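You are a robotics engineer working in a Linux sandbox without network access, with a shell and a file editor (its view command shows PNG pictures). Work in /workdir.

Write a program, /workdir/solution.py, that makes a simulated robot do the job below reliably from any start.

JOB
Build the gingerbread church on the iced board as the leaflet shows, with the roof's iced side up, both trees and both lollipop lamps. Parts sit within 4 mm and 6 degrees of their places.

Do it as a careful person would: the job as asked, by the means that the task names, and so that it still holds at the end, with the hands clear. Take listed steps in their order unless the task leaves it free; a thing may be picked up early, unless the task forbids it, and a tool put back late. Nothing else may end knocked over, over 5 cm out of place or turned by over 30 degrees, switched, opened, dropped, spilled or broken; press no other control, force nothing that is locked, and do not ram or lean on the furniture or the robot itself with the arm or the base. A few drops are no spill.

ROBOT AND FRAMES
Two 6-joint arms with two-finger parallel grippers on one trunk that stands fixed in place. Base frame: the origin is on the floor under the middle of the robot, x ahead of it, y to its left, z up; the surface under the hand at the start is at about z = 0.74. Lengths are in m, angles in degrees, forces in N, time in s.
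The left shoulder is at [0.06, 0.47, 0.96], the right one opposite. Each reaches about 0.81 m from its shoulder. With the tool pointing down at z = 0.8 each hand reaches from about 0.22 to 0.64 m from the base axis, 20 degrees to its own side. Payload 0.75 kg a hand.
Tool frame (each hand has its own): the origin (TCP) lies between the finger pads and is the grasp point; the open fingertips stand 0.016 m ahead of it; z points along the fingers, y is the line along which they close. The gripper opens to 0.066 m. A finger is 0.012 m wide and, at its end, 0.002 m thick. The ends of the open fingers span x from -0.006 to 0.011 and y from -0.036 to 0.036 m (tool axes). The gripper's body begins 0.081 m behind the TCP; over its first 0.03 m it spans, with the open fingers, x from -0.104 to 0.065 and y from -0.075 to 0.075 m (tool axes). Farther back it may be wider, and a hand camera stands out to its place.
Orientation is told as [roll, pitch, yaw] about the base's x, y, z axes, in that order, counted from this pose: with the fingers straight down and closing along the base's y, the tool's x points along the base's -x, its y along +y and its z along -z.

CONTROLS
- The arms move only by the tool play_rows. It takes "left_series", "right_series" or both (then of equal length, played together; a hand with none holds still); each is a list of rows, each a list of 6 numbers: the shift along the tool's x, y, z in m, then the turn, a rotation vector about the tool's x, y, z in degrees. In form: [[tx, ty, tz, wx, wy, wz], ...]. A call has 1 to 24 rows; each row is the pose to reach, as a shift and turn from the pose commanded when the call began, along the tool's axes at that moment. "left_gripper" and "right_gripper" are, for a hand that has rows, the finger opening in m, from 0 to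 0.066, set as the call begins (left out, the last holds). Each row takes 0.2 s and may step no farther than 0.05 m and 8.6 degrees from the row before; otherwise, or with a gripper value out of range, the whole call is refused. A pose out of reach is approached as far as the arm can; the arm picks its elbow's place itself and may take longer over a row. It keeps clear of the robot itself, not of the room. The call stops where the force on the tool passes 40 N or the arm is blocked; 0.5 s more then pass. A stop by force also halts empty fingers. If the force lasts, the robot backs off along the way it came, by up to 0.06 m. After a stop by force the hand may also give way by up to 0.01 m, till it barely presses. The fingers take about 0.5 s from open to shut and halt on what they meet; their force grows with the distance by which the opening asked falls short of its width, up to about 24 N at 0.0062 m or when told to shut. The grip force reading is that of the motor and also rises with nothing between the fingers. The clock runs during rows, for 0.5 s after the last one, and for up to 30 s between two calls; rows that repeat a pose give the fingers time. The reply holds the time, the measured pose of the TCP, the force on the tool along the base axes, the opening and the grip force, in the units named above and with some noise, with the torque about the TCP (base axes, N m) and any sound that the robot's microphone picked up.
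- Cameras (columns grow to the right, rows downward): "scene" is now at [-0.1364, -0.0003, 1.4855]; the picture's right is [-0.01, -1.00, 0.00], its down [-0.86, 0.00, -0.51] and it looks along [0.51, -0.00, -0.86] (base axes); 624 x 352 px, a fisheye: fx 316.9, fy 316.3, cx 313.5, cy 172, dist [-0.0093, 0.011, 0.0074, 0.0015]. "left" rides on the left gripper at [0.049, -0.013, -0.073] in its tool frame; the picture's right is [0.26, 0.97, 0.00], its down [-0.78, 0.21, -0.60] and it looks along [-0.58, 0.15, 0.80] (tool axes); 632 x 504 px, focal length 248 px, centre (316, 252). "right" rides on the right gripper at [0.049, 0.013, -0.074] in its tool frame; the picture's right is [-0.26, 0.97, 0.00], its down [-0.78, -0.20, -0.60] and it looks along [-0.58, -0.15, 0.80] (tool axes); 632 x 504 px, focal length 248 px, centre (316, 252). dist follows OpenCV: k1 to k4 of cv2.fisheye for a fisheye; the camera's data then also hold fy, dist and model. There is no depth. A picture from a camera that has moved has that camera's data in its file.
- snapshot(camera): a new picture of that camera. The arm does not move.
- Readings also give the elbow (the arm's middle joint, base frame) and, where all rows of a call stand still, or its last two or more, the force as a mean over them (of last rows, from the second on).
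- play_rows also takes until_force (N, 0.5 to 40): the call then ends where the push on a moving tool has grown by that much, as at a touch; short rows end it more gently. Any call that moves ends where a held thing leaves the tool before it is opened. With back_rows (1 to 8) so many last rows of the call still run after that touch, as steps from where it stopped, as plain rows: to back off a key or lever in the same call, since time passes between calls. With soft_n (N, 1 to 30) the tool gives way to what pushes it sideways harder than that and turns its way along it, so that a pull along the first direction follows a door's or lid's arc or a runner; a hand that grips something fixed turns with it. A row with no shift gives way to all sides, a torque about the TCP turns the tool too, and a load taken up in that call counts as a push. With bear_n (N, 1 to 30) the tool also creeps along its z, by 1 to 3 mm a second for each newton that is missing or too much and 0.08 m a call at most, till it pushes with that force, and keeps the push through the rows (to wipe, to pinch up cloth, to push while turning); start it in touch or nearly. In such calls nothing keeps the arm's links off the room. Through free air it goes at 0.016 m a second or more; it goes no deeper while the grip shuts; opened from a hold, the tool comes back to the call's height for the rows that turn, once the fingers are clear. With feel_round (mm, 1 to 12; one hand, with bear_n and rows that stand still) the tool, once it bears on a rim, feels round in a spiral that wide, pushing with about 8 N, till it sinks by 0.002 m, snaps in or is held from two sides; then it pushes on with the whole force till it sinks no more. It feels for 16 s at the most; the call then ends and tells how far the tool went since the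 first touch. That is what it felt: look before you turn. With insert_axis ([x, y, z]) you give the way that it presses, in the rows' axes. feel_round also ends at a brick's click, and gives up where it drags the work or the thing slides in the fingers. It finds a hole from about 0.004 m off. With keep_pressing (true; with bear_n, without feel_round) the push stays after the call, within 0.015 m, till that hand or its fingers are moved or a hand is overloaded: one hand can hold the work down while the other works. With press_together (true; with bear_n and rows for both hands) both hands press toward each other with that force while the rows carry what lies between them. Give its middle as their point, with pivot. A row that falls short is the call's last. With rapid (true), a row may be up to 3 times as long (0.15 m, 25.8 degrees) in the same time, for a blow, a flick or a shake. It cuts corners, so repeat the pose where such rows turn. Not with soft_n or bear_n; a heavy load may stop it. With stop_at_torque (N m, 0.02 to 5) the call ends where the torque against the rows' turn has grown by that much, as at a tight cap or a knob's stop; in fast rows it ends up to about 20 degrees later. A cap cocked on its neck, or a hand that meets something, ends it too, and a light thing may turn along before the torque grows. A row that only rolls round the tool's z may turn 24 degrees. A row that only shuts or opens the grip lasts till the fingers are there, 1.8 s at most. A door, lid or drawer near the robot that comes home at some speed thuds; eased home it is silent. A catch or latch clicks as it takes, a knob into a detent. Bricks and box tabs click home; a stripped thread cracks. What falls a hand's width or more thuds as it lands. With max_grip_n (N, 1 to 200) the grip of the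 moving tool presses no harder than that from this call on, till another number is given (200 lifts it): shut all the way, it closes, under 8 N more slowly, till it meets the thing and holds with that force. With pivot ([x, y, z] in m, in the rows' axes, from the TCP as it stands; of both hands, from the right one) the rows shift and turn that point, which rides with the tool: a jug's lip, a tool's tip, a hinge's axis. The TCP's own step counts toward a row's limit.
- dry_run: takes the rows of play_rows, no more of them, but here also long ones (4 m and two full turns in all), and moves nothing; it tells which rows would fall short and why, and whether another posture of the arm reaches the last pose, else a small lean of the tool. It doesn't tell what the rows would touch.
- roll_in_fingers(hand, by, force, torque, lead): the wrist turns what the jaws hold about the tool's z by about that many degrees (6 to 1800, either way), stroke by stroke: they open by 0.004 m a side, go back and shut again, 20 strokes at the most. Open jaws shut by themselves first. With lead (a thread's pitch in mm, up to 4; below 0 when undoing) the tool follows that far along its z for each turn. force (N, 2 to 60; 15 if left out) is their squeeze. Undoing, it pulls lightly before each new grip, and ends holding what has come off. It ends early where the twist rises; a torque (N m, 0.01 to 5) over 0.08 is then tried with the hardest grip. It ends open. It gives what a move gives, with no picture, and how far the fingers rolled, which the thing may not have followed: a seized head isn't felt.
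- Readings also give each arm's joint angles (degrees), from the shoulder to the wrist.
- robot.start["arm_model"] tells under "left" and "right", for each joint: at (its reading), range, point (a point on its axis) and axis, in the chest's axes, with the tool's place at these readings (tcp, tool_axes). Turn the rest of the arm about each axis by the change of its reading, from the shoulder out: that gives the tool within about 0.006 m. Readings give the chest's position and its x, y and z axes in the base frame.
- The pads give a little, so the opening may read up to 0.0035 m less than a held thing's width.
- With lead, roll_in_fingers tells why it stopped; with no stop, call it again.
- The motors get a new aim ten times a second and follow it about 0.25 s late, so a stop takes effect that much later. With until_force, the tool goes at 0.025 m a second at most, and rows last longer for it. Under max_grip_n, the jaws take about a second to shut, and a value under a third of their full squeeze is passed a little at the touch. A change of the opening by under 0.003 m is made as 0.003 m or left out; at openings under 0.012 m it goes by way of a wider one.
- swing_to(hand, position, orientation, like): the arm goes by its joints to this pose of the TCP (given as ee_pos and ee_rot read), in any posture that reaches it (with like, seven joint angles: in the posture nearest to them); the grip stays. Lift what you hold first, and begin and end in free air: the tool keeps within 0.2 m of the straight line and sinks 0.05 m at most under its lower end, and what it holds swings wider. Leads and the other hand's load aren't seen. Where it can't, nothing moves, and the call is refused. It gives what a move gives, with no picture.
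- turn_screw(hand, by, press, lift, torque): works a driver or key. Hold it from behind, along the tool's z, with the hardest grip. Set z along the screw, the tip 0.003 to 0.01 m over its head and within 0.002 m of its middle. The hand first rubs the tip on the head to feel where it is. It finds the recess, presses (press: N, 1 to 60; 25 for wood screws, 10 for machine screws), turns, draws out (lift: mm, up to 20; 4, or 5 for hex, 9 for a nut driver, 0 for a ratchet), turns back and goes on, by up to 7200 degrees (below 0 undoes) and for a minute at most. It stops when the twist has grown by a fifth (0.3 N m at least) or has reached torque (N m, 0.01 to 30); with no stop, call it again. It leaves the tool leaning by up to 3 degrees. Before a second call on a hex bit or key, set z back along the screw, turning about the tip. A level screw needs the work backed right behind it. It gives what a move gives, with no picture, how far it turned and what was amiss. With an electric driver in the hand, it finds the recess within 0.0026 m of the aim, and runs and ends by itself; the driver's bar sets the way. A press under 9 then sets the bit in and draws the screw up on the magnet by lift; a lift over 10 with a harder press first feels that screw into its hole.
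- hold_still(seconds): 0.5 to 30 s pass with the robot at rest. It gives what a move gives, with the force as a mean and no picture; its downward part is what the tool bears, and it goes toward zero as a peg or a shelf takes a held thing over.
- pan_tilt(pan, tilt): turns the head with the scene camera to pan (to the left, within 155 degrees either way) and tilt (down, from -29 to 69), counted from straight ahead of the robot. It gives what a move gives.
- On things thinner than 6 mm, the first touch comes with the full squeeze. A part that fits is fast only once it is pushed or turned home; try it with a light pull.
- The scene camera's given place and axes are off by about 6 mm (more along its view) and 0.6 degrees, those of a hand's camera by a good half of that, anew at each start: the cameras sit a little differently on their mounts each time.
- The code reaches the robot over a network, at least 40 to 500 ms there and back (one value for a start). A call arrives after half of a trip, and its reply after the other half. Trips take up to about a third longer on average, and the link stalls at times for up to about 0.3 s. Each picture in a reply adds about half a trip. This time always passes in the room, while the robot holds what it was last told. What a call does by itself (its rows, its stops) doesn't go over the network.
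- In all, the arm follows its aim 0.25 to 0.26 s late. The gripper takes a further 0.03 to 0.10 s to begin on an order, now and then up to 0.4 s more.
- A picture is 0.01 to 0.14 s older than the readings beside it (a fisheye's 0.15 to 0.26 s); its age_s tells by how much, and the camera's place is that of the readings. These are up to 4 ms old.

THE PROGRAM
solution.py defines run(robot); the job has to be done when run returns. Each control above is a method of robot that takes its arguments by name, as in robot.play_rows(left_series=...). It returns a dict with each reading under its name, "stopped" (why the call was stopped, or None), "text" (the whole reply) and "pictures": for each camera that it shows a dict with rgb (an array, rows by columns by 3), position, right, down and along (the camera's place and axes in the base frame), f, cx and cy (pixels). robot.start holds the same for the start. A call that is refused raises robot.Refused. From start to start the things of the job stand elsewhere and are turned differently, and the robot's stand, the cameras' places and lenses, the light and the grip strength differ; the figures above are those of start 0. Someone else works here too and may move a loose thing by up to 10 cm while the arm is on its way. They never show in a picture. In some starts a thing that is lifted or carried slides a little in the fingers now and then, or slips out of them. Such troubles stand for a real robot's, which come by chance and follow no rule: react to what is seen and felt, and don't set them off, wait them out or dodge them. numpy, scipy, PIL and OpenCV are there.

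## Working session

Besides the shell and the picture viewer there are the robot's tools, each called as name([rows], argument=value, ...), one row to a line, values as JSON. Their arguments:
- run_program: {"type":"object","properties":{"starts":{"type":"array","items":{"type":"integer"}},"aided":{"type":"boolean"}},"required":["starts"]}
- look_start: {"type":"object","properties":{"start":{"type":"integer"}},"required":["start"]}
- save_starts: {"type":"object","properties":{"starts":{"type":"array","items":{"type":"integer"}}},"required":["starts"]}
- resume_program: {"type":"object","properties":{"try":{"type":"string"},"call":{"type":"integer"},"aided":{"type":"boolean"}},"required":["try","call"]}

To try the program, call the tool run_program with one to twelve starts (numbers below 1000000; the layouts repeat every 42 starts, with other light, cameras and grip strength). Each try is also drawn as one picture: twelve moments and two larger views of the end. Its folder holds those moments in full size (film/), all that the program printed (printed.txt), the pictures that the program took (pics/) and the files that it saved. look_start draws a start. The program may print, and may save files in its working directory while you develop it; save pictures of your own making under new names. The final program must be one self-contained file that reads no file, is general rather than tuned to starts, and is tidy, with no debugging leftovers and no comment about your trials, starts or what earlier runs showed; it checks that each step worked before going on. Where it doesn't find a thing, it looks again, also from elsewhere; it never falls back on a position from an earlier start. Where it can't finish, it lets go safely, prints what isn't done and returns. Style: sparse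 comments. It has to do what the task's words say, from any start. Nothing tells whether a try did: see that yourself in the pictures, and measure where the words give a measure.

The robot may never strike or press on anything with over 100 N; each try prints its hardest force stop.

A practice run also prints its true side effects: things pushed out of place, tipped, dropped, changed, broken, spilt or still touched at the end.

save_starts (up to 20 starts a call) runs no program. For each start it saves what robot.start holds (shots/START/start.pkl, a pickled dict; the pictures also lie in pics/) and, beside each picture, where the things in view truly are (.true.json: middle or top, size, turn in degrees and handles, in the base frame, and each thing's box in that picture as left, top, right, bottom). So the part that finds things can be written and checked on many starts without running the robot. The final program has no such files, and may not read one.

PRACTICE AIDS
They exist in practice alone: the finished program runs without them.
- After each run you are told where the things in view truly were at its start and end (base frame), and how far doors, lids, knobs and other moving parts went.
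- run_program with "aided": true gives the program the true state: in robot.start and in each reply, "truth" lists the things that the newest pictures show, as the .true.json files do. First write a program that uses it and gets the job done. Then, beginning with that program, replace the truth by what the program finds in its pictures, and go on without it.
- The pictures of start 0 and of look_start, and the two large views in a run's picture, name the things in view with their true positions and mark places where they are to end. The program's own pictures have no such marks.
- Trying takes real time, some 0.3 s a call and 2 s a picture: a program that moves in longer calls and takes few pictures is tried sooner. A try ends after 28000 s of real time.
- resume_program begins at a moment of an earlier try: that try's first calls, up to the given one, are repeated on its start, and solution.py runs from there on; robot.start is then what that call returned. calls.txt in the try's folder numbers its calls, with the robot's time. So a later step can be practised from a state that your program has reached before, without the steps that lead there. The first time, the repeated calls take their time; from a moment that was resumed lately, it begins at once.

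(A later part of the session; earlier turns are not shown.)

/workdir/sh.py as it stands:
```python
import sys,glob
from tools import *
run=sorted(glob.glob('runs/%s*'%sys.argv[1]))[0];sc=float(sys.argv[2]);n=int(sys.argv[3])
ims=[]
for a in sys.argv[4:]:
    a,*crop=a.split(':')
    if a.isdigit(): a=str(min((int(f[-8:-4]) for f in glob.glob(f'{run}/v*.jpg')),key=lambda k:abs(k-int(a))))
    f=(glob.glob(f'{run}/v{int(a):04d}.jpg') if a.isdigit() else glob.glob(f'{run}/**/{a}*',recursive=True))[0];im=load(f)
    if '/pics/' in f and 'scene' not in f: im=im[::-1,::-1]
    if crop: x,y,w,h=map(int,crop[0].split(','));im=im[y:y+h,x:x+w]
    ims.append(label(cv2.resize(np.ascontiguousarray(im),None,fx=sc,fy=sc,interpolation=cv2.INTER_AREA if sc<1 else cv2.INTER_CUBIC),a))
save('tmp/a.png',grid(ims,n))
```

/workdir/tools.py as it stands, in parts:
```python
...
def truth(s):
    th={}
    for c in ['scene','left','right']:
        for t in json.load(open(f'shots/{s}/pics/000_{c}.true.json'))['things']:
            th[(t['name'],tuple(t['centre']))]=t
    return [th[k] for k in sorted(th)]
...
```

View /workdir/tmp/a.png

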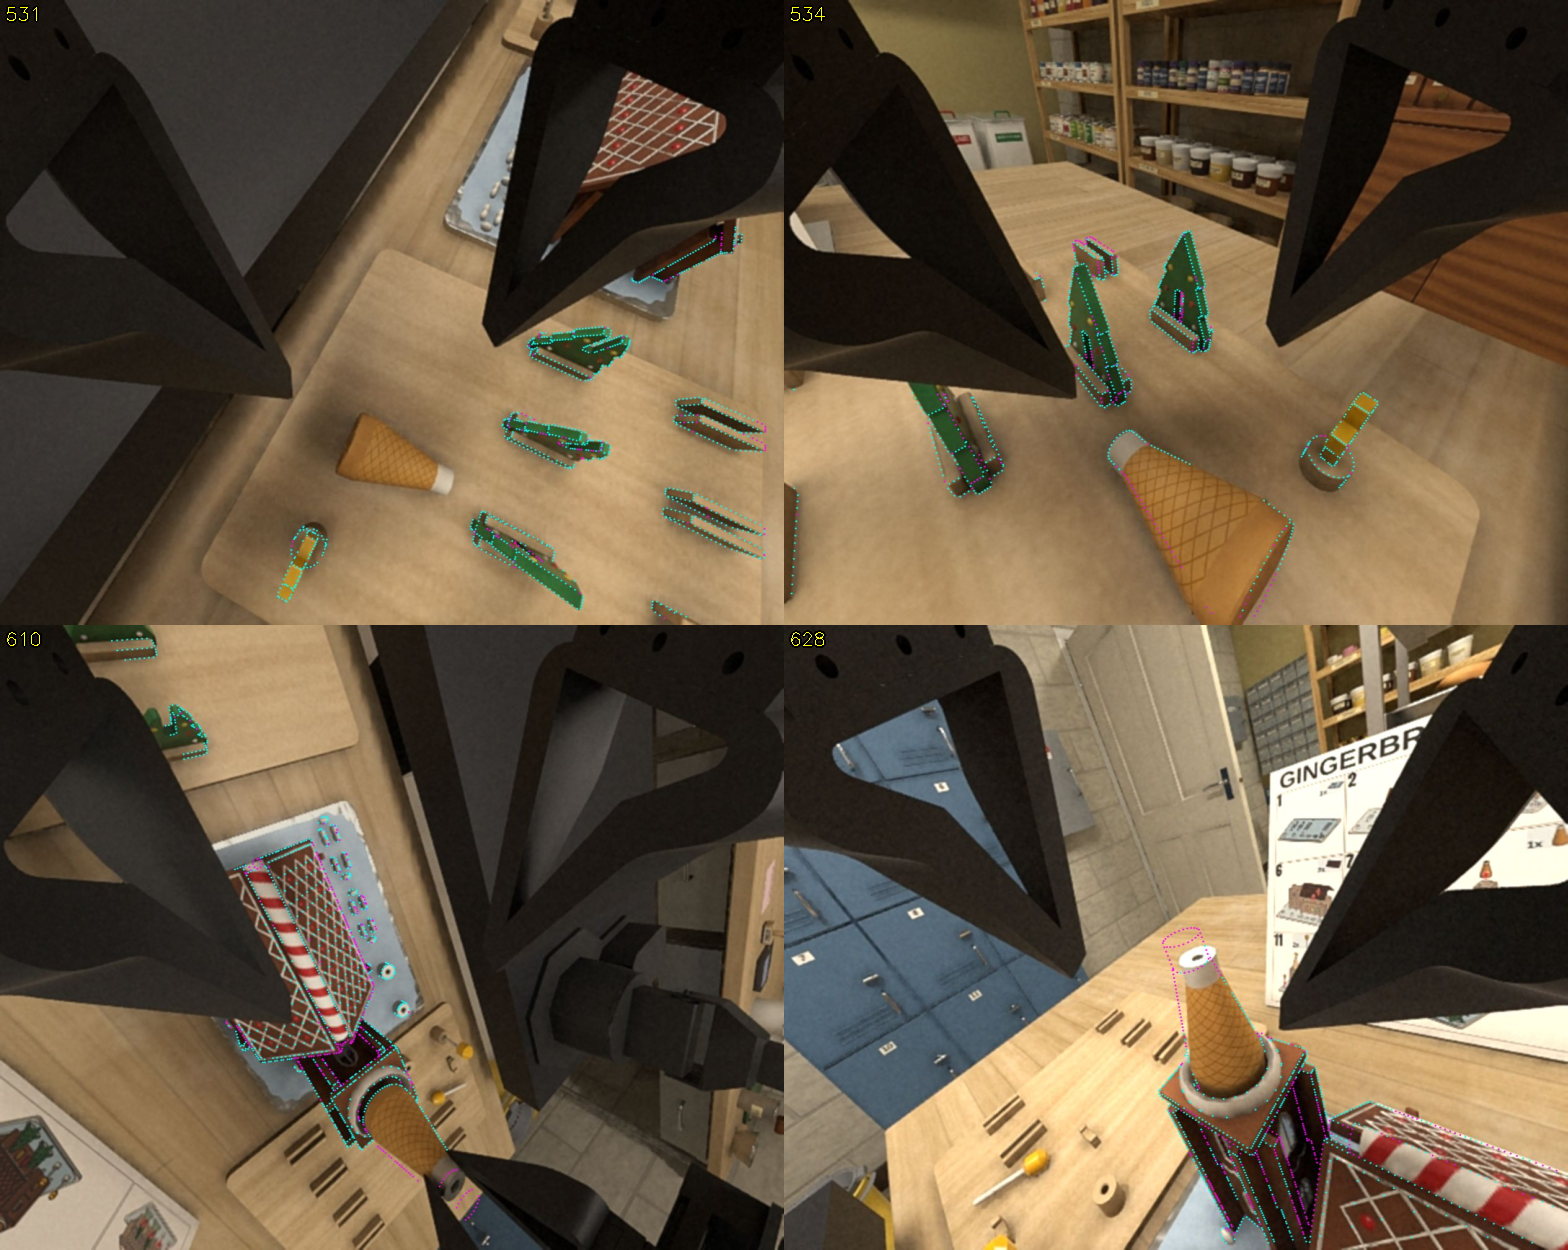

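```bash
cd /workdir && sed -n 1,36p runs/064_start162/log.txt | cut -c1-4,16-200; ls runs/064_start162/pics | head -8; python3 - <<'EOF'
import cv2,glob,json
ims=[cv2.imread(f) for f in sorted(glob.glob('/workdir/runs/064_start162/pics/000_*.png'))]
import numpy as np
H=max(i.shape[0] for i in ims)
cv2.imwrite('/workdir/tmp/b.png',np.hstack([np.pad(i,((0,H-i.shape[0]),(0,0),(0,0))) for i in ims]))
EOF
grep -o "{'name': '[a-z ]*\(cone\|spire\)[^}]*}" runs/064_start162/log.txt runs/064_start156/log.txt | head -4 | cut -c1-500
```

```text
   1 anchor left adrift False off [-0.31 -0.43  0.62 -0.03  0.21 -0.41] 
   2 anchor right adrift False off [ 0.17  0.56 -0.37  0.12  0.1   0.38] 
  10 look l letr1:73/173 nawa3:81/174 nawa4:83/111 ga5:84/206 ga6:84/224 ropa7:69/78 ropa8:71/176 caca9:59/23 (4.3s)
  12 look l letr1:66/260 nawa3:78/255 nawa4:76/204 ga5:82/162 ropa7:70/205 ropa8:77/302 caca9:74/119 
  12 hunt lollipop [259. 537. 748.] 0.83 [ 0.93 -0.36 -0.02] - (14.7s)
  12 hunt lollipop [246. 435. 779.] 0.71 [-0.    0.01  1.  ] [ 4.4 -4.5  2.9] tilt 0 yaw -90.0 (14.1s)
  14 look l letr1:63/176 nawa3:73/42 nawa4:73/191 ga5:81/124 ga6:82/217 ropa7:85/188 ropa8:68/202 caca9:81/13 lo22:80/15 (5.2s)
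  16 look l bo0:65/606 letr1:82/93 nawa3:84/270 nawa4:85/70 (5.9s)
  18 look l bo0:66/680 letr1:80/110 nawa3:84/278 nawa4:85/146 
  18 hunt cap [282.   9. 758.] 0.73 [-0.  0.  1.] - (18.2s)
  20 look l bo0:65/703 letr1:83/74 nawa3:84/297 nawa4:85/116 
  20 calibrate True (124.6s)
  23 look r ritr2:64/281 lotowa11:75/73 uptowa12:71/247 uptowa13:76/231 lotrha14:81/76 lotrha15:80/86 uptrha16:79/113 uptrha17:74/103 cr18:75/85 ca19:51/137 (6.4s)
  23 hunt spire [263. -65. 760.] 0.59 [-0.6   0.8   0.01] - (10.6s)
  25 look r ritr2:68/303 lotowa10:70/323 lotowa11:78/288 uptowa12:81/127 lotrha14:82/98 lotrha15:78/100 uptrha16:76/71 uptrha17:81/130 cr18:72/105 ca19:78/175 sp20:23/86 (7.6s)
  27 look r ritr2:64/328 lotowa10:74/275 lotowa11:79/204 uptowa12:75/139 uptowa13:74/39 lotrha14:76/68 lotrha15:78/94 uptrha16:79/62 uptrha17:77/109 cr18:77/53 ca19:86/63 sp20:22/80 (6.7s)
  29 look r bo0:70/603 ritr2:75/153 lotowa10:83/89 lotowa11:78/64 lotrha14:82/59 (5.8s)
  31 look r bo0:71/604 ritr2:65/64 lotowa10:81/78 
  33 look r bo0:70/672 ritr2:76/90 lotowa10:76/36 lotrha14:78/109 
  33 calibrate True (112.3s)
  34 survey 
   l-0.03  0.17  3.66  0.93  0.99] [ -0.3   0.2   1.6 mm  -0.3  -0.0  -0.0 deg] 
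   r  0.37 -0.67 -3.41 -0.8   1.37] [  0.7  -1.4   1.8 mm   0.1   0.1   0.1 deg]
   b390.1 247.6 751.4] 
   c9.6   4.4 758.9] 
   s259.8 -64.7 759.8] 
   le [258.6 534.7 747.9] 
   le [245.7 431.5 779.8] (265.2s)
  36 look r ritr2:62/339 lotowa10:75/301 lotowa11:76/294 uptowa12:74/155 uptowa13:69/145 lotrha14:82/14 lotrha15:76/128 uptrha16:75/113 uptrha17:78/27 cr18:70/74 ca19:65/149 sp20:24/98 (9.7
  38 look r ritr2:63/82 lotrha15:68/19 uptrha16:49/29 cr18:55/81 ca19:77/92 sp20:11/74 (5.9s)
  40 look r ritr2:71/113 uptrha16:72/129 cr18:75/85 ca19:76/52 sp20:21/103 (6.5s)
  40 confirm spire False true-est - (35.9s)
  40 lose spire 
  43 look l bo0:74/386 letr1:70/39 nawa3:83/118 lotowa10:85/50 
  44 grip l 34 -> 33.9 0.1 N 
  45 line l off [  0.1  -0.1  -0.3 mm   0.0   0.1  -0.3 deg] f [ 0.9 -0.1  3. ]  
000_left.json
000_left.png
000_right.json
000_right.png
000_scene.json
000_scene.png
004_scene.json
004_scene.png
```

View /workdir/tmp/b.png

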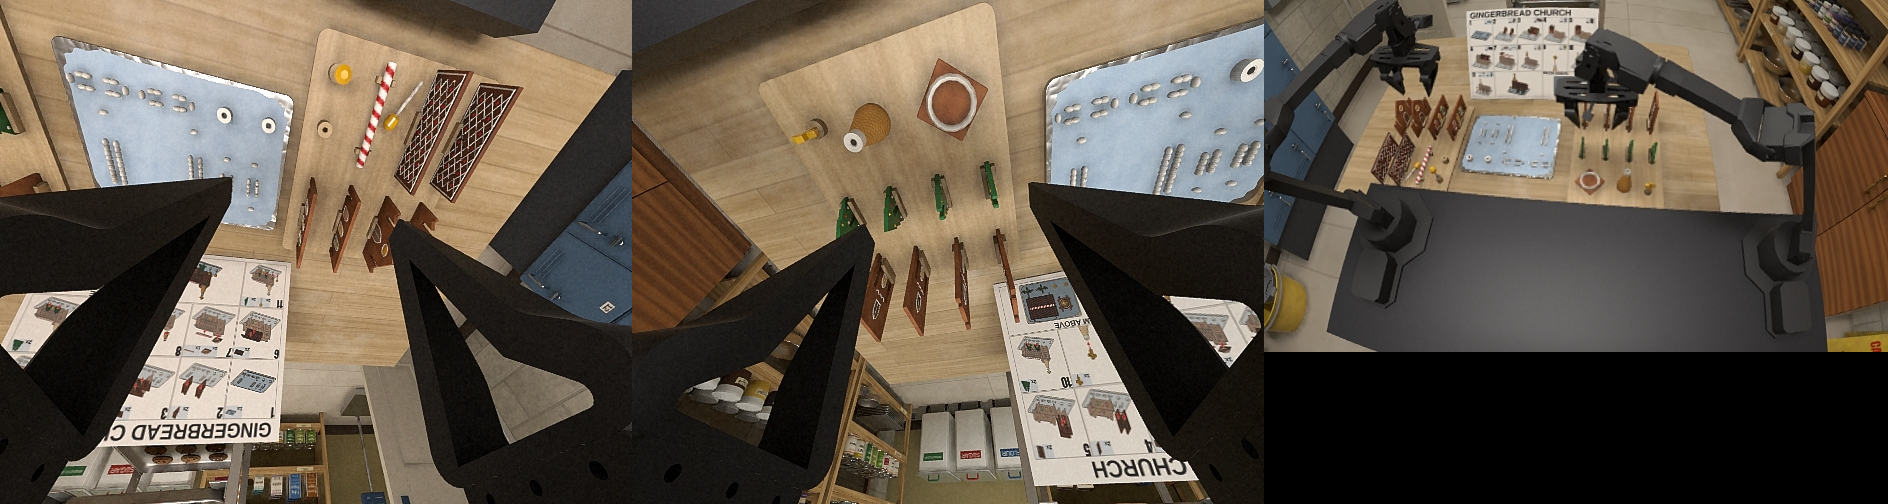

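```bash
cd /workdir && ls shots | tr '\n' ' '; python3 - <<'EOF'
from dev import *
names=set()
for s in sorted(int(x) for x in os.listdir('shots')):
    t=truth(s); names|={x['name'] for x in t}
    print(s,[(x.get('size'),x.get('tilt')) for x in t if 'spire' in x['name'] or 'cone' in x['name']][:1],end='; ')
print(names)
EOF
python3 sh.py 064_start162 0.62 2 23 25 38 40
```

```text
0 1 10 11 12 13 14 15 16 17 18 19 2 20 21 22 23 24 25 26 27 28 29 3 30 31 32 33 34 35 36 37 38 39 4 40 41 42 43 44 45 46 47 48 49 5 6 7 8 84 85 86 87 9 0 []; 1 []; 2 []; 3 []; 4 []; 5 []; 6 []; 7 []; 8 []; 9 []; 10 []; 11 []; 12 []; 13 []; 14 []; 15 []; 16 []; 17 []; 18 []; 19 []; 20 []; 21 []; 22 []; 23 []; 24 []; 25 []; 26 []; 27 []; 28 []; 29 []; 30 []; 31 []; 32 []; 33 []; 34 []; 35 []; 36 []; 37 []; 38 []; 39 []; 40 []; 41 []; 42 []; 43 []; 44 []; 45 []; 46 []; 47 []; 48 []; 49 []; 84 []; 85 []; 86 []; 87 []; {'iced cake board', 'roof panel', 'lollipop', 'cookie tree half', 'tower wall', 'gingerbread gable', 'nave wall'}
```

View /workdir/tmp/a.png

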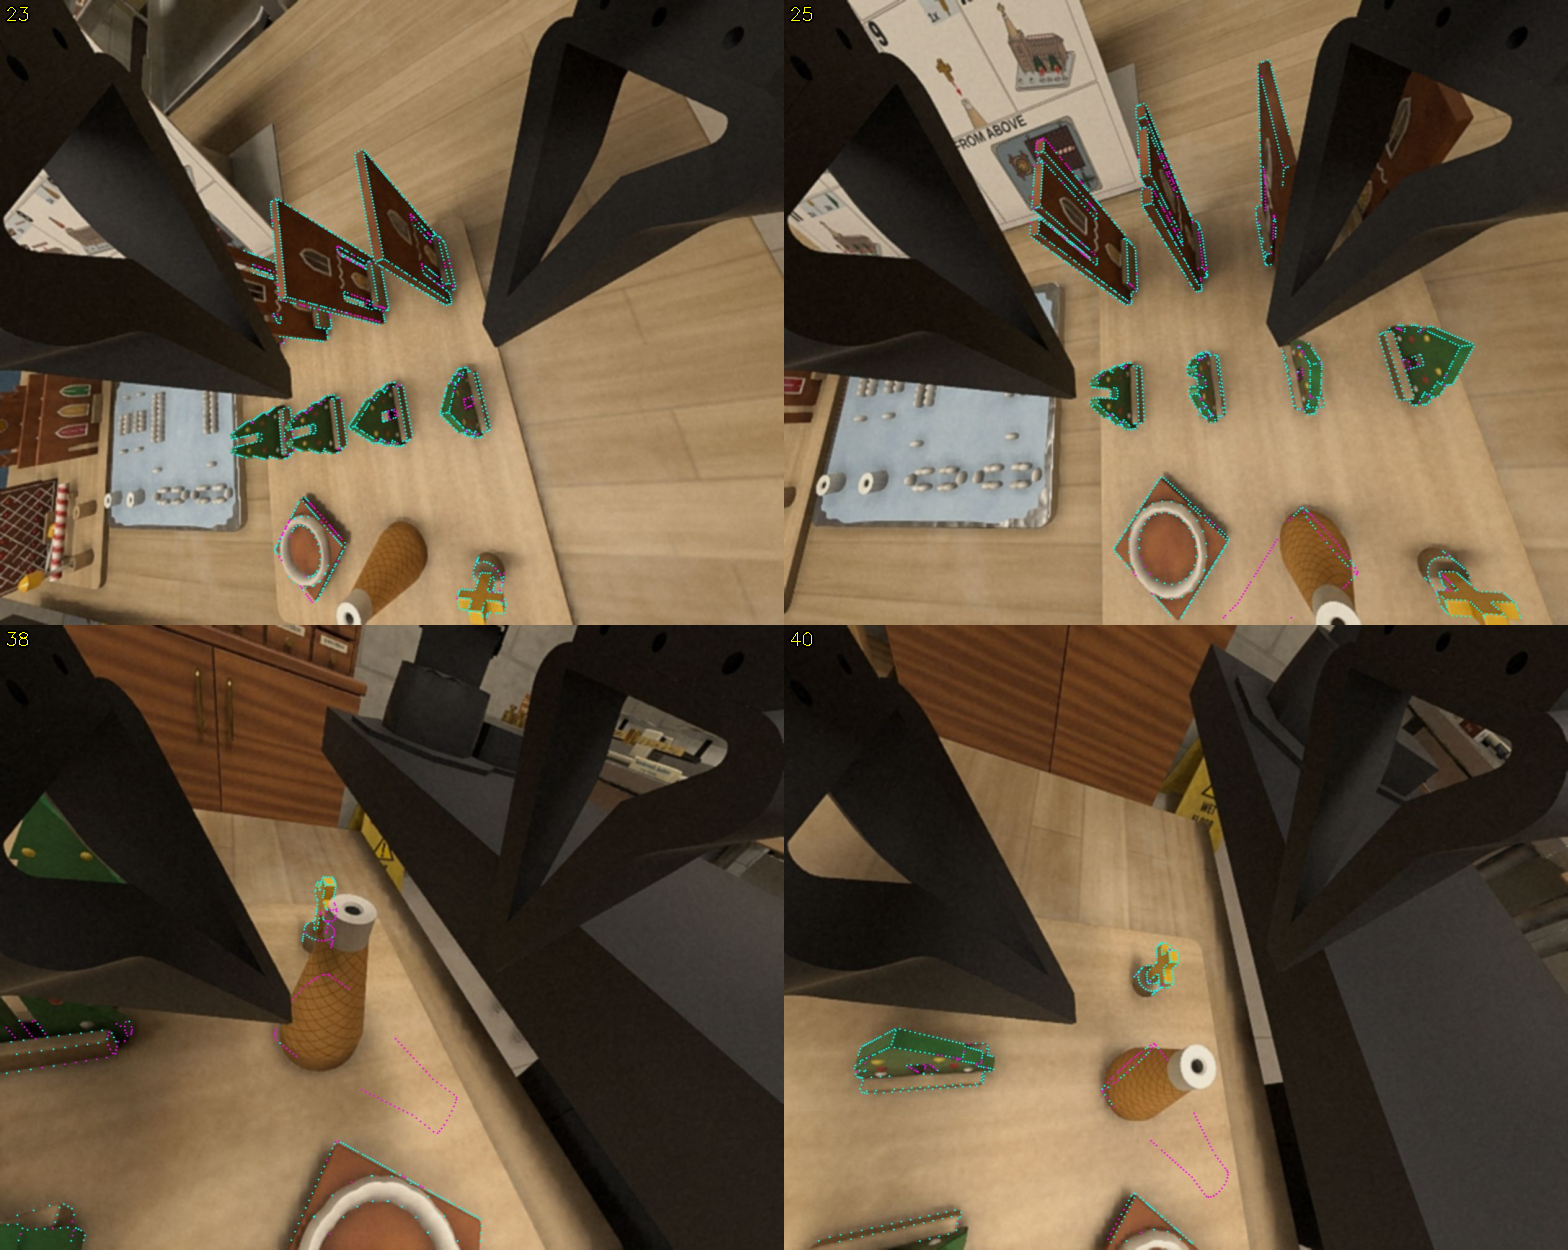

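```bash
cd /workdir && for d in runs/064_start*; do echo "== $d"; grep ' final ' $d/log.txt | cut -c17- | awk '$2>=4 && $2<=7 || $2==10 || $2==12 || $2==13' | sed 's/final //; s/ tower wall//; s/  */ /g' | paste -s -d'|' | cut -c1-420; done; cat te.py
```

```text
== runs/064_start135
4 lower [ 0.2 -0.1 -0.4 mm -0.1 -0.2 -1.1 deg] miss 0.19|5 lower [ -0.3 -0.2 -0.4 mm -0.1 -0.1 -0.7 deg] miss 0.15|6 upper [ 0.8 -0.8 -0.4 mm 0.0 -0.2 0.8 deg] miss 0.27|7 upper [ -0.3 0.0 -0.4 mm 0.4 -0.1 2.2 deg] miss 0.37|10 cap [ -1.3 1.6 0.1 mm 0.0 -0.0 -0.2 deg] miss 0.52|12 spire [ -0.3 0.9 0.7 mm 0.0 0.2 -0.1 deg] miss 0.27
== runs/064_start142
4 lower [ -0.3 -0.5 -0.3 mm 0.0 -0.1 -0.3 deg] miss 0.18|5 lower [ -0.2 -0.9 -0.0 mm 0.1 -0.1 -0.0 deg] miss 0.27|6 upper [ 0.8 -0.9 -0.5 mm -0.0 0.0 -0.0 deg] miss 0.33|7 upper [ 0.1 -0.3 -0.4 mm 0.2 0.1 0.6 deg] miss 0.15|10 cap [ -0.8 0.6 0.2 mm -0.2 0.0 -0.5 deg] miss 0.25|12 spire [ -0.2 1.1 0.7 mm -0.1 -0.1 0.1 deg] miss 0.36|13 cross [ -0.2 1.5 0.2 mm 0.3 -0.0 -0.4 deg] miss 0.36
== runs/064_start143
4 lower [ 0.2 -0.1 -0.3 mm -0.1 0.1 -0.6 deg] miss 0.10|5 lower [ 1.2 -0.5 -0.3 mm 0.3 -0.1 -0.3 deg] miss 0.36|6 upper [ 0.8 0.1 -0.5 mm 0.0 -0.1 -0.9 deg] miss 0.21|7 upper [ 0.5 1.0 -0.3 mm 0.2 0.1 -0.0 deg] miss 0.24|10 cap [ 0.6 2.2 -0.1 mm -0.3 0.2 -0.4 deg] miss 0.59|12 spire [ 1.1 2.8 0.8 mm 0.1 0.3 0.1 deg] miss 0.78|13 cross [ 1.2 2.2 0.6 mm 0.3 0.2 0.1 deg] miss 0.63
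== runs/064_start149
4 lower [ -0.3 -0.5 -0.2 mm -0.0 -0.2 0.1 deg] miss 0.18|5 lower [ 0.2 -0.3 -0.0 mm 0.1 -0.2 -0.8 deg] miss 0.14|6 upper [ 1.2 -1.2 -0.5 mm 0.1 -0.2 -0.8 deg] miss 0.45|7 upper [ -0.1 1.3 -0.5 mm 0.3 0.0 -1.7 deg] miss 0.29|10 cap [ -0.5 0.8 0.3 mm -0.0 -0.1 -1.5 deg] miss 0.25|12 spire [ -0.0 1.6 0.6 mm 0.0 -0.1 -0.3 deg] miss 0.43|13 cross [ 0.4 1.3 0.4 mm 0.9 0.0 -0.4 deg] miss 0.31
== runs/064_start156
4 lower [ 1.4 -0.4 0.0 mm -0.0 -0.4 1.3 deg] miss 0.26|5 lower [ 0.7 -0.2 0.1 mm 0.2 -0.2 0.4 deg] miss 0.16|6 upper [ 0.0 0.8 0.1 mm 0.4 -0.2 1.4 deg] miss 0.24|7 upper [ 0.7 2.1 -0.2 mm 0.2 0.1 0.6 deg] miss 0.50|10 cap [ 2.1 0.3 0.2 mm -0.0 0.3 1.0 deg] miss 0.53|12 spire [ 1.5 -0.5 0.8 mm 0.1 -0.2 0.1 deg] miss 0.42|13 cross [ 1.0 -0.4 0.2 mm -0.2 -0.0 0.1 deg] miss 0.27
== runs/064_start162
4 lower [ -0.3 0.2 -0.4 mm -0.0 -0.4 0.5 deg] miss 0.22|5 lower [ -0.3 0.2 -0.3 mm -0.3 -0.3 0.8 deg] miss 0.21|6 upper [ -0.4 -0.8 -0.4 mm 0.7 -0.4 -0.4 deg] miss 0.46|7 upper [ -0.5 -0.2 -0.3 mm 0.7 -0.2 -0.4 deg] miss 0.32|10 cap [ 0.8 -0.7 -0.1 mm 0.1 -0.2 -0.3 deg] miss 0.27
== runs/064_start167
4 lower [ 1.0 -0.8 0.1 mm -0.2 -0.2 -0.1 deg] miss 0.24|5 lower [ 0.6 -0.7 0.1 mm 0.3 -0.2 -1.2 deg] miss 0.28|6 upper [ 1.7 0.9 -0.4 mm 0.3 0.2 1.3 deg] miss 0.50|7 upper [ 1.1 0.7 -0.2 mm 0.2 0.1 0.7 deg] miss 0.32|10 cap [ 1.4 1.9 0.2 mm -0.1 0.1 -1.0 deg] miss 0.61|12 spire [ 1.5 1.2 0.6 mm -0.0 0.0 0.2 deg] miss 0.50|13 cross [ 0.8 1.7 0.1 mm -0.0 0.0 -0.1 deg] miss 0.46
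== runs/064_start52
4 lower [ 0.5 -0.9 -0.2 mm -0.2 -0.3 0.1 deg] miss 0.18|5 lower [ 1.0 -0.9 0.1 mm 0.6 -0.4 0.2 deg] miss 0.42|6 upper [ 0.9 1.7 -0.6 mm 0.7 0.1 0.3 deg] miss 0.36|7 upper [ 1.2 2.2 -0.4 mm 0.2 0.0 0.1 deg] miss 0.58|10 cap [ 1.5 0.9 0.1 mm 0.0 -0.0 -0.2 deg] miss 0.44|12 spire [ 2.3 -0.1 0.7 mm 0.0 -0.0 0.0 deg] miss 0.59|13 cross [ 2.9 -0.4 -0.1 mm -0.4 -0.2 0.6 deg] miss 0.73
== runs/064_start85
4 lower [ 1.0 -0.7 -0.3 mm 0.1 -0.1 0.3 deg] miss 0.31|5 lower [ 1.0 -0.8 -0.1 mm 0.3 -0.1 0.1 deg] miss 0.35|6 upper [ 1.2 1.1 -0.2 mm 0.3 -0.0 1.7 deg] miss 0.35|7 upper [ 0.7 2.8 -0.5 mm 0.3 0.0 0.2 deg] miss 0.65|10 cap [ 3.0 0.7 0.3 mm 0.1 0.0 0.2 deg] miss 0.79|12 spire [ 3.6 1.4 0.6 mm 0.0 -0.0 0.0 deg] miss 0.98|13 cross [ 4.1 0.8 0.4 mm -0.1 0.1 0.1 deg] miss 1.06
== runs/064_start90
4 lower [ 1.0 1.1 0.1 mm 2.0 0.5 2.1 deg] miss 0.50|5 lower [ 1.1 -0.3 0.1 mm 0.0 -0.1 -0.3 deg] miss 0.26|6 upper [ 0.6 1.9 -0.5 mm 0.1 0.0 -0.2 deg] miss 0.49|7 upper [ -0.1 1.7 -0.6 mm 0.3 0.1 -0.3 deg] miss 0.36|10 cap [ 1.0 1.5 0.1 mm -0.1 0.0 0.7 deg] miss 0.46|12 spire [ 0.1 1.0 0.6 mm 0.1 -0.0 0.0 deg] miss 0.28|13 cross [ -0.4 0.5 -0.2 mm 0.2 -0.1 0.3 deg] miss 0.16
== runs/064_start92
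4 lower [ 1.0 -0.9 -0.1 mm -0.2 -0.0 0.7 deg] miss 0.29|5 lower [ 0.4 -0.4 -0.0 mm -0.9 -0.1 0.3 deg] miss 0.17|6 upper [ -0.1 1.4 -0.2 mm -0.0 0.1 0.9 deg] miss 0.36|7 upper [ 0.1 1.2 -0.3 mm 0.4 0.2 0.8 deg] miss 0.23|10 cap [ -1.2 -0.3 0.2 mm -0.2 0.1 0.3 deg] miss 0.31|12 spire [ -1.8 -1.7 0.6 mm 0.0 0.1 0.2 deg] miss 0.63|13 cross [ -1.8 -2.6 -0.1 mm -0.1 -0.0 -0.6 deg] miss 0.78
== runs/064_start96
4 lower [ 0.9 -0.2 -0.4 mm 0.2 -0.2 -0.3 deg] miss 0.23|5 lower [ 0.7 0.0 -0.4 mm 0.1 -0.2 0.0 deg] miss 0.15|6 upper [ 0.5 1.9 -0.3 mm 0.3 0.1 -0.1 deg] miss 0.41|7 upper [ -0.1 2.5 -0.7 mm 0.3 -0.0 -0.2 deg] miss 0.55|10 cap [ 2.0 0.4 0.1 mm -0.0 -0.2 -0.4 deg] miss 0.51|12 spire [ 2.7 0.2 0.8 mm 0.1 -0.1 0.1 deg] miss 0.70
"""True end offsets in the board frame, fitted from the truth lines of the logs."""
import re,glob,numpy as np,ast,sys
np.set_printoptions(suppress=True,precision=1,linewidth=220)
NOM={'gable':[(-8.9,31.3),(101.1,31.3)],'nave wall':[(46.1,71.3),(46.1,-8.7)],'tower wall':[(-53.9,31.3),(-93.9,31.3),(-73.9,51.3),(-73.9,11.3)],
     'tree half':[(21.1,-66.7),(99.1,-66.7)],'board':[(1.1,1.3)],'cap':[(-73.9,31.3)],'stick':[(46.1,31.3)],'lollipop':[(-108.9,-66.7),(-50.9,-66.7)],'panel':[(46.1,60.9),(46.1,1.7)],
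     'cone':[(-73.9,31.3)],'spire':[(-73.9,31.3)],'cross':[(-73.9,31.3)]}
for f in sorted(sum((glob.glob('runs/%s_start*/log.txt'%r) for r in sys.argv[1:]),[])):
    t=open(f).read()
    items={}
    for m in re.findall(r'truth \w+ (\[.*\])',t):
        for d in ast.literal_eval(m): items[(d['name'],tuple(d['centre']))]=d
    est={int(k):np.array([float(x) for x in a.split()]) for k,a,b in re.findall(r'final (\d+) .*?\[(.*?) mm (.*?) deg\]',t)}
    b=[d for d in items.values() if 'board' in d['name']]
    if not b or len(est)<14: continue
    b=b[0]; c=np.array(b['centre'][:2])*1000; a=np.radians(b['yaw'])
    for it in range(3):
        R=np.array([[np.cos(a),-np.sin(a)],[np.sin(a),np.cos(a)]]); rows=[]
        for d in items.values():
            key=next((k for k in NOM if d['name'].endswith(k)),None)
            if not key: print('?',d['name']); continue
            p=(np.array(d['centre'][:2])*1000-c)@R; n=min(NOM[key],key=lambda n:np.hypot(*(p-n)))
            rows.append((key,np.array(n),p-n,d))
        use=[(n,e,w) for k,n,e,d in rows for w in [{'board':2,'gable':1,'tree half':.7}.get(k,0)] if w and np.hypot(*e)<5]
        A=np.array([np.array(r)*w for n,e,w in use for r in ([1,0,-n[1]],[0,1,n[0]])]+[[0,0,100]]); y=np.array([x*w for n,e,w in use for x in e]+[100*(np.radians(b['yaw'])-a)])
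        s=np.linalg.lstsq(A,y,rcond=None)[0]; c=c+R@s[:2]; a+=s[2]
    tw=[e for k,n,e,d in rows if k=='tower wall' and n[0]==-73.9]
    worst=max(rows,key=lambda r:np.hypot(*r[2]))
    print(f[5:-8],'upper walls true',np.mean(tw,0) if tw else '-','est',(est[6]+est[7])[:2]/2,'| cap true',[e for k,n,e,d in rows if k=='cap'],'est',est[10][:2],'spire',est[12][:2],'cross',est[13][:2],
          '| worst',worst[0],worst[2],'| lamps',[d['tilt'] for k,n,e,d in rows if k=='lollipop'],[ (k,e,d['tilt']) for k,n,e,d in rows if k in('cone','spire','cross')])
    print('      stick',[e for k,n,e,d in rows if k=='stick'],'est u %.1f v %.1f'%(est[11][2],est[11][1]),'| panels',[e for k,n,e,d in sorted(rows,key=lambda r:-r[1][1]) if k=='panel'],'est u %.1f %.1f'%(-est[8][0],est[9][0]))
```

```bash
cd /workdir && grep -n 'placed\|straighten\|=====' runs/064_start85/log.txt | cut -d: -f2- | cut -c1-4,16-150 | sed -n 9,45p
```

```text
 220 ===== 4 lower tower wall
 269 placed 4 lower tower wall [  0.3  -0.4  -0.4 mm   0.0   0.1   0.1 deg] true-est [ 6.4 -0.2 -0.2] tilt 0 yaw -179.0
 273 ===== 5 lower tower wall
 320 placed 5 lower tower wall [  0.6  -0.5  -0.2 mm   0.4  -0.2   0.1 deg] true-est [ 6.9 -0.6 -0.1] tilt 0 yaw -180.0
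 323 ===== 6 upper tower wall
 379 placed 6 upper tower wall [  0.6   0.6  -0.5 mm  -0.1   0.3   1.0 deg] true-est [ 6.2 -1.   0.4] tilt 0 yaw 92.0
 381 ===== 7 upper tower wall
 432 placed 7 upper tower wall [  0.8   0.4  -0.4 mm  -0.4   0.1   0.6 deg] true-est [ 6.7 -0.5  0.3] tilt 0 yaw 91.0
 435 ===== 8 roof panel
 467 placed 8 roof panel [ -1.3   0.3   0.7 mm   0.2   0.1  -0.1 deg] true-est [ 6.5 -0.6  0.1] tilt 45 yaw 90.0
 473 ===== 9 roof panel
 501 placed 9 roof panel [  1.4   0.3   0.5 mm  -0.0   0.1   0.3 deg] true-est [ 5.3 -0.5  0.4] tilt 45 yaw -89.0
 504 ===== 10 cap
 534 placed 10 cap [  2.2   0.7   0.3 mm   0.3  -0.1   0.4 deg] true-est -
 538 ===== 11 candy cane
 567 placed 11 candy cane [ -0.4  -0.1   0.8 mm  -0.1  -0.6   0.0 deg] true-est -
 570 ===== 12 spire
 603 placed 12 spire [  2.6   1.5   0.5 mm  -0.1   0.2  -0.1 deg] true-est -
 606 ===== 13 cross
 655 placed 13 cross [  3.0   0.8   0.1 mm  -0.3  -0.1  -0.1 deg] true-est -
 658 ===== 14 lower tree half
 713 placed 14 lower tree half [ -0.3   0.1  -0.4 mm  -0.1  -0.4   0.2 deg] true-est [5.7 0.5 0.8] tilt 0 yaw -89.0
 717 ===== 15 lower tree half
 765 placed 15 lower tree half [ -0.4   0.4   0.0 mm  -0.2  -0.3   0.0 deg] true-est [5.3 1.2 0.3] tilt 0 yaw 90.0
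 769 ===== 16 upper tree half
 809 placed 16 upper tree half [  0.7   0.5  -0.1 mm  -0.0  -0.1   0.1 deg] true-est [5.9 1.  0.5] tilt 0 yaw 0.0
 813 ===== 17 upper tree half
 873 placed 17 upper tree half [  0.7   0.2  -0.2 mm   0.0   0.2  -0.1 deg] true-est [5.9 1.1 0.6] tilt 0 yaw 180.0
 877 ===== 18 lollipop
 947 placed 18 lollipop [ -0.2   0.2   0.3 mm   1.7   8.2   0.2 deg] true-est [ 6.1  0.8 -0.5] tilt 9 yaw 30.0
 982 straighten lollipop [  0.2  -0.7  -0.4 mm   2.7   1.1  -0.0 deg] (109.6s)
 992 straighten lollipop [ -0.4  -0.7  -0.3 mm   2.4   1.5   0.7 deg] (16.7s)
 994 ===== 19 lollipop
1059 placed 19 lollipop [ -0.0  -0.3  -0.1 mm   0.0  -0.4   1.2 deg] true-est -
```

```bash
cd /workdir && python3 te.py 064 2>&1 | cut -c1-330; awk '$1>=410 && $1<=432 || $1>=518 && $1<=537 || $1>=588 && $1<=605 || $1>=640 && $1<=657' runs/064_start85/log.txt | grep -v ' look ' | cut -c1-4,16-170
```

```text
064_start142 upper walls true [ 1.  -1.4] est [ 0.5 -0.6] | cap true [array([-0.5, -0.4])] est [-0.8  0.6] spire [-0.2  1.1] cross [-0.2  1.5] | worst lollipop [-0.1 -2.1] | lamps [0, 3] []
      stick [array([0.5, 0.3])] est u 1.7 v 0.0 | panels [array([ 0.1, -0.3]), array([ 1.9, -0.1])] est u 0.7 2.3
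064_start143 upper walls true [ 0.7 -0.4] est [0.7 0.6] | cap true [] est [0.6 2.2] spire [1.1 2.8] cross [1.2 2.2] | worst lollipop [-375.7  171.5] | lamps [90, 83] []
      stick [array([ 1.6, -1.1])] est u 1.3 v -0.1 | panels [array([ 2.4, -0.7]), array([ 2.9, -0.8])] est u 1.6 2.2
064_start149 upper walls true [ 0.7 -1.5] est [0.5 0.1] | cap true [] est [-0.5  0.8] spire [-0.   1.6] cross [0.4 1.3] | worst stick [ 3.2 -0.2] | lamps [3, 2] []
      stick [array([ 3.2, -0.2])] est u 2.2 v 0.9 | panels [array([0.2, 0.2]), array([0.1, 0.4])] est u -0.1 0.5
064_start156 upper walls true [0.5 0.8] est [0.3 1.5] | cap true [array([2. , 0.3])] est [2.1 0.3] spire [ 1.5 -0.5] cross [ 1.  -0.4] | worst cap [2.  0.3] | lamps [0, 0] []
      stick [array([-0.9,  0.4])] est u -0.9 v 0.2 | panels [array([0.3, 0.8]), array([-0.2,  0. ])] est u -0.4 -0.2
064_start167 upper walls true [1.4 0.6] est [1.4 0.8] | cap true [] est [1.4 1.9] spire [1.5 1.2] cross [0.8 1.7] | worst tower wall [2.  0.1] | lamps [0, 0] []
      stick [array([-1.1, -0.1])] est u -0.3 v -0.1 | panels [array([-0.1, -0.5])] est u 1.9 -0.1
064_start52 upper walls true [1.1 0.3] est [1.1 2. ] | cap true [] est [1.5 0.9] spire [ 2.3 -0.1] cross [ 2.9 -0.4] | worst panel [ 2.1 -0.3] | lamps [0, 3] []
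      stick [array([2.1, 0.1])] est u 1.4 v 0.0 | panels [array([-0. , -0.5]), array([ 2.1, -0.3])] est u 0.0 1.9
064_start85 upper walls true [1.1 1.4] est [0.9 1.9] | cap true [] est [3.  0.7] spire [3.6 1.4] cross [4.1 0.8] | worst panel [ 2.9 -0.7] | lamps [4, 0] []
      stick [array([ 2.1, -0.3])] est u 1.8 v -0.4 | panels [array([1.3, 0.1]), array([ 2.9, -0.7])] est u 1.7 2.6
064_start90 upper walls true [0.9 1.5] est [0.2 1.8] | cap true [] est [1.  1.5] spire [0.1 1. ] cross [-0.4  0.5] | worst tower wall [1.3 2. ] | lamps [0, 0] []
      stick [array([ 0.4, -0.5])] est u 0.7 v -0.4 | panels [array([ 1.3, -0.1]), array([ 1.5, -0.9])] est u 1.3 1.0
064_start92 upper walls true [0.7 0.8] est [0.  1.3] | cap true [] est [-1.2 -0.3] spire [-1.8 -1.7] cross [-1.8 -2.6] | worst stick [2.2 0. ] | lamps [0, 0] []
      stick [array([2.2, 0. ])] est u 2.1 v -0.1 | panels [array([ 0.8, -0.4])] est u 0.7 1.3
 410 uncertainty 1.10 
 413 uncertainty 0.63 
 413 measure_held upper tower wall in hand [ -2.2  -0.1 120.1 mm  -0.4 -165.0   0.2 deg] true-est [ 6.9 -0.  -0.2] tilt 0 yaw 91.0 (25.1s)
 414 line l off [ -0.3  -0.4   0.2 mm  -0.1  -0.1  -0.1 deg] f [ 0.6 -0.8  1.9] part [  0.8   0.1 128.2 mm   0.1  -0.1  -0.0 deg]
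 416 sink part [  0.6   0.4 121.4 mm   0.0   0.1   0.2 deg] step 6.7 f [1.4 1.  2. ] 
 417 sink part [  0.1  -0.8 119.6 mm  -0.1   0.2   0.2 deg] step 1.5 f [ 1.7 -1.   2.4] 
 417 peck upper tower wall 125 through (6.5s)
 418 line l off [  0.5   0.8   0.1 mm   0.3   0.2   0.3 deg] f [-1.2  0.3  2.9] part [ -1.4   0.4  65.2 mm  -0.2   0.3   0.3 deg]
 420 line l off [  0.2   0.4   0.1 mm   0.1   0.0   0.0 deg] f [ 0.4 -1.   2.4] part [ -0.3   0.0  65.1 mm  -0.0   0.1   0.0 deg]
 421 sink part [  0.4   0.0  59.0 mm   0.1   0.2   0.0 deg] step 6.6 f [1.  0.3 2.2] 
 422 sink part [  0.6   0.0  57.7 mm   0.1   0.2   0.1 deg] step 1.5 f [0.7 0.3 2.4] 
 422 peck upper tower wall 62 through (9.3s)
 423 line l off [  1.0   0.5  -0.3 mm   0.1   0.0  -0.1 deg] f [ 0.2 -1.3  2.3] part [ -0.6   1.3   2.8 mm  -0.0   0.1  -0.1 deg]
 425 sink part [  0.5   2.0  -0.4 mm   0.2  -0.3   0.1 deg] step 5.3 f [ 0.3 -0.4  6.4] 
 425 peck upper tower wall 0 CAUGHT (7.5s)
 428 grip l 9.2 -> 9.0 0.0 N 
 429 grip l 15 -> 14.9 0.0 N 
 430 line l off [ -0.2  -0.2  -0.4 mm  -0.1   0.0  -0.2 deg] f [-0.2 -0.7 -3.7]  
 432 placed 7 upper tower wall [  0.8   0.4  -0.4 mm  -0.4   0.1   0.6 deg] true-est [ 6.7 -0.5  0.3] tilt 0 yaw 91.0
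 521 uncertainty 0.65 
 521 measure_held cap in hand [ -0.5  -0.7  14.3 mm   0.2 164.6  -0.3 deg] true-est - (25.8s)
 522 line l off [ -0.1  -0.3   0.6 mm  -0.0   0.3   0.1 deg] f [ 0.9 -0.6  2.7] part [ -0.2  -0.6   9.4 mm  -0.3   0.0   0.0 deg]
 524 sink part [ -0.0  -0.2   3.2 mm  -0.2   0.8   0.1 deg] step 6.8 f [ 0.9 -1.3  2.1] 
 525 sink part [ -0.4  -0.1   2.0 mm  -0.2   0.8   0.1 deg] step 1.5 f [ 0.6 -1.4  2.4] 
 526 sink part [ -0.0  -0.1   0.4 mm  -0.2   0.8   0.0 deg] step 1.5 f [-0.3  0.   2.1] 
 527 sink part [  1.1   1.2  -0.1 mm   0.1   0.5   0.2 deg] step 2.0 f [ 3.4 -2.1  5.9] 
 527 peck cap 6 CAUGHT (11.8s)
 530 grip l 61.2 -> 60.9 0.1 N 
 531 grip l 66 -> 65.9 0.0 N 
 532 line l off [ -1.0   0.1   0.2 mm  -0.0  -0.1   0.1 deg] f [-1.3 -0.2 -4.5]  
 534 placed 10 cap [  2.2   0.7   0.3 mm   0.3  -0.1   0.4 deg] true-est -
 589 uncertainty 0.58 
 589 measure_held spire in hand [ -1.2   0.6  79.3 mm  23.5 133.0 -10.1 deg] true-est - (26.8s)
 590 line l off [ -0.7   0.1   0.7 mm  -0.1  -0.2  -0.1 deg] f [ 0.8 -1.2  2.2] part [ -0.2  -0.4  11.4 mm   0.1  -0.1  -0.1 deg]
 592 sink part [ -0.5   0.5   5.7 mm   0.3  -0.0  -0.0 deg] step 6.8 f [ 1.4 -0.6  2.3] 
 593 sink part [ -0.4   0.8   4.3 mm   0.2   0.0  -0.1 deg] step 1.5 f [1.1 0.  3.3] 
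 594 sink part [ -0.6   0.5   1.9 mm   0.3  -0.0  -0.0 deg] step 1.5 f [ 0.7 -0.5  2.5] 
 595 sink part [ -0.8   0.8   0.9 mm   0.2  -0.0   0.0 deg] step 1.5 f [ 1.2 -0.6  2.4] 
 596 sink part [  0.6   1.3   0.4 mm   0.1  -0.3   0.1 deg] step 1.5 f [-0.1 -0.2  4.5] 
 596 peck spire 8 CAUGHT (10.2s)
 599 grip l 20.2 -> 20.6 0.1 N 
 600 grip l 26 -> 25.4 0.0 N 
 601 line l off [  0.3  -0.3   0.1 mm  -0.2  -0.0  -0.2 deg] f [ 1.7  0.2 -3.5]  
 603 placed 12 spire [  2.6   1.5   0.5 mm  -0.1   0.2  -0.1 deg] true-est -
 640 sink part [  0.8  -1.1   2.4 mm  -0.2  -0.1  -0.1 deg] step 1.5 f [-1.4  3.1  2.2] 
 641 sink part [  1.1  -1.2   1.0 mm  -0.3  -0.0  -0.2 deg] step 1.5 f [-1.   3.   3.3] 
 642 sink part [  1.1  -0.9  -0.4 mm  -0.3   0.0  -0.2 deg] step 1.5 f [-0.5  3.6  3.5] 
 643 sink part [  0.8  -1.4  -3.1 mm  -0.2   0.1  -0.2 deg] step 2.0 f [-1.   4.5  2.2] 
 643 peck cross 9 through (11.5s)
 647 uncertainty 0.93 
 649 uncertainty 0.75 
 649 measure_held cross in hand [  0.3  12.2  17.7 mm  57.6 -57.6  77.7 deg] true-est - (26.3s)
 651 grip l 30.8 -> 30.4 0.1 N 
 652 grip l 37 -> 37.4 0.0 N 
 653 line l off [  0.8  -0.5   0.5 mm   0.1  -0.2  -0.2 deg] f [ 1.7 -1.7  3.2]  
 655 placed 13 cross [  3.0   0.8   0.1 mm  -0.3  -0.1  -0.1 deg] true-est -
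```

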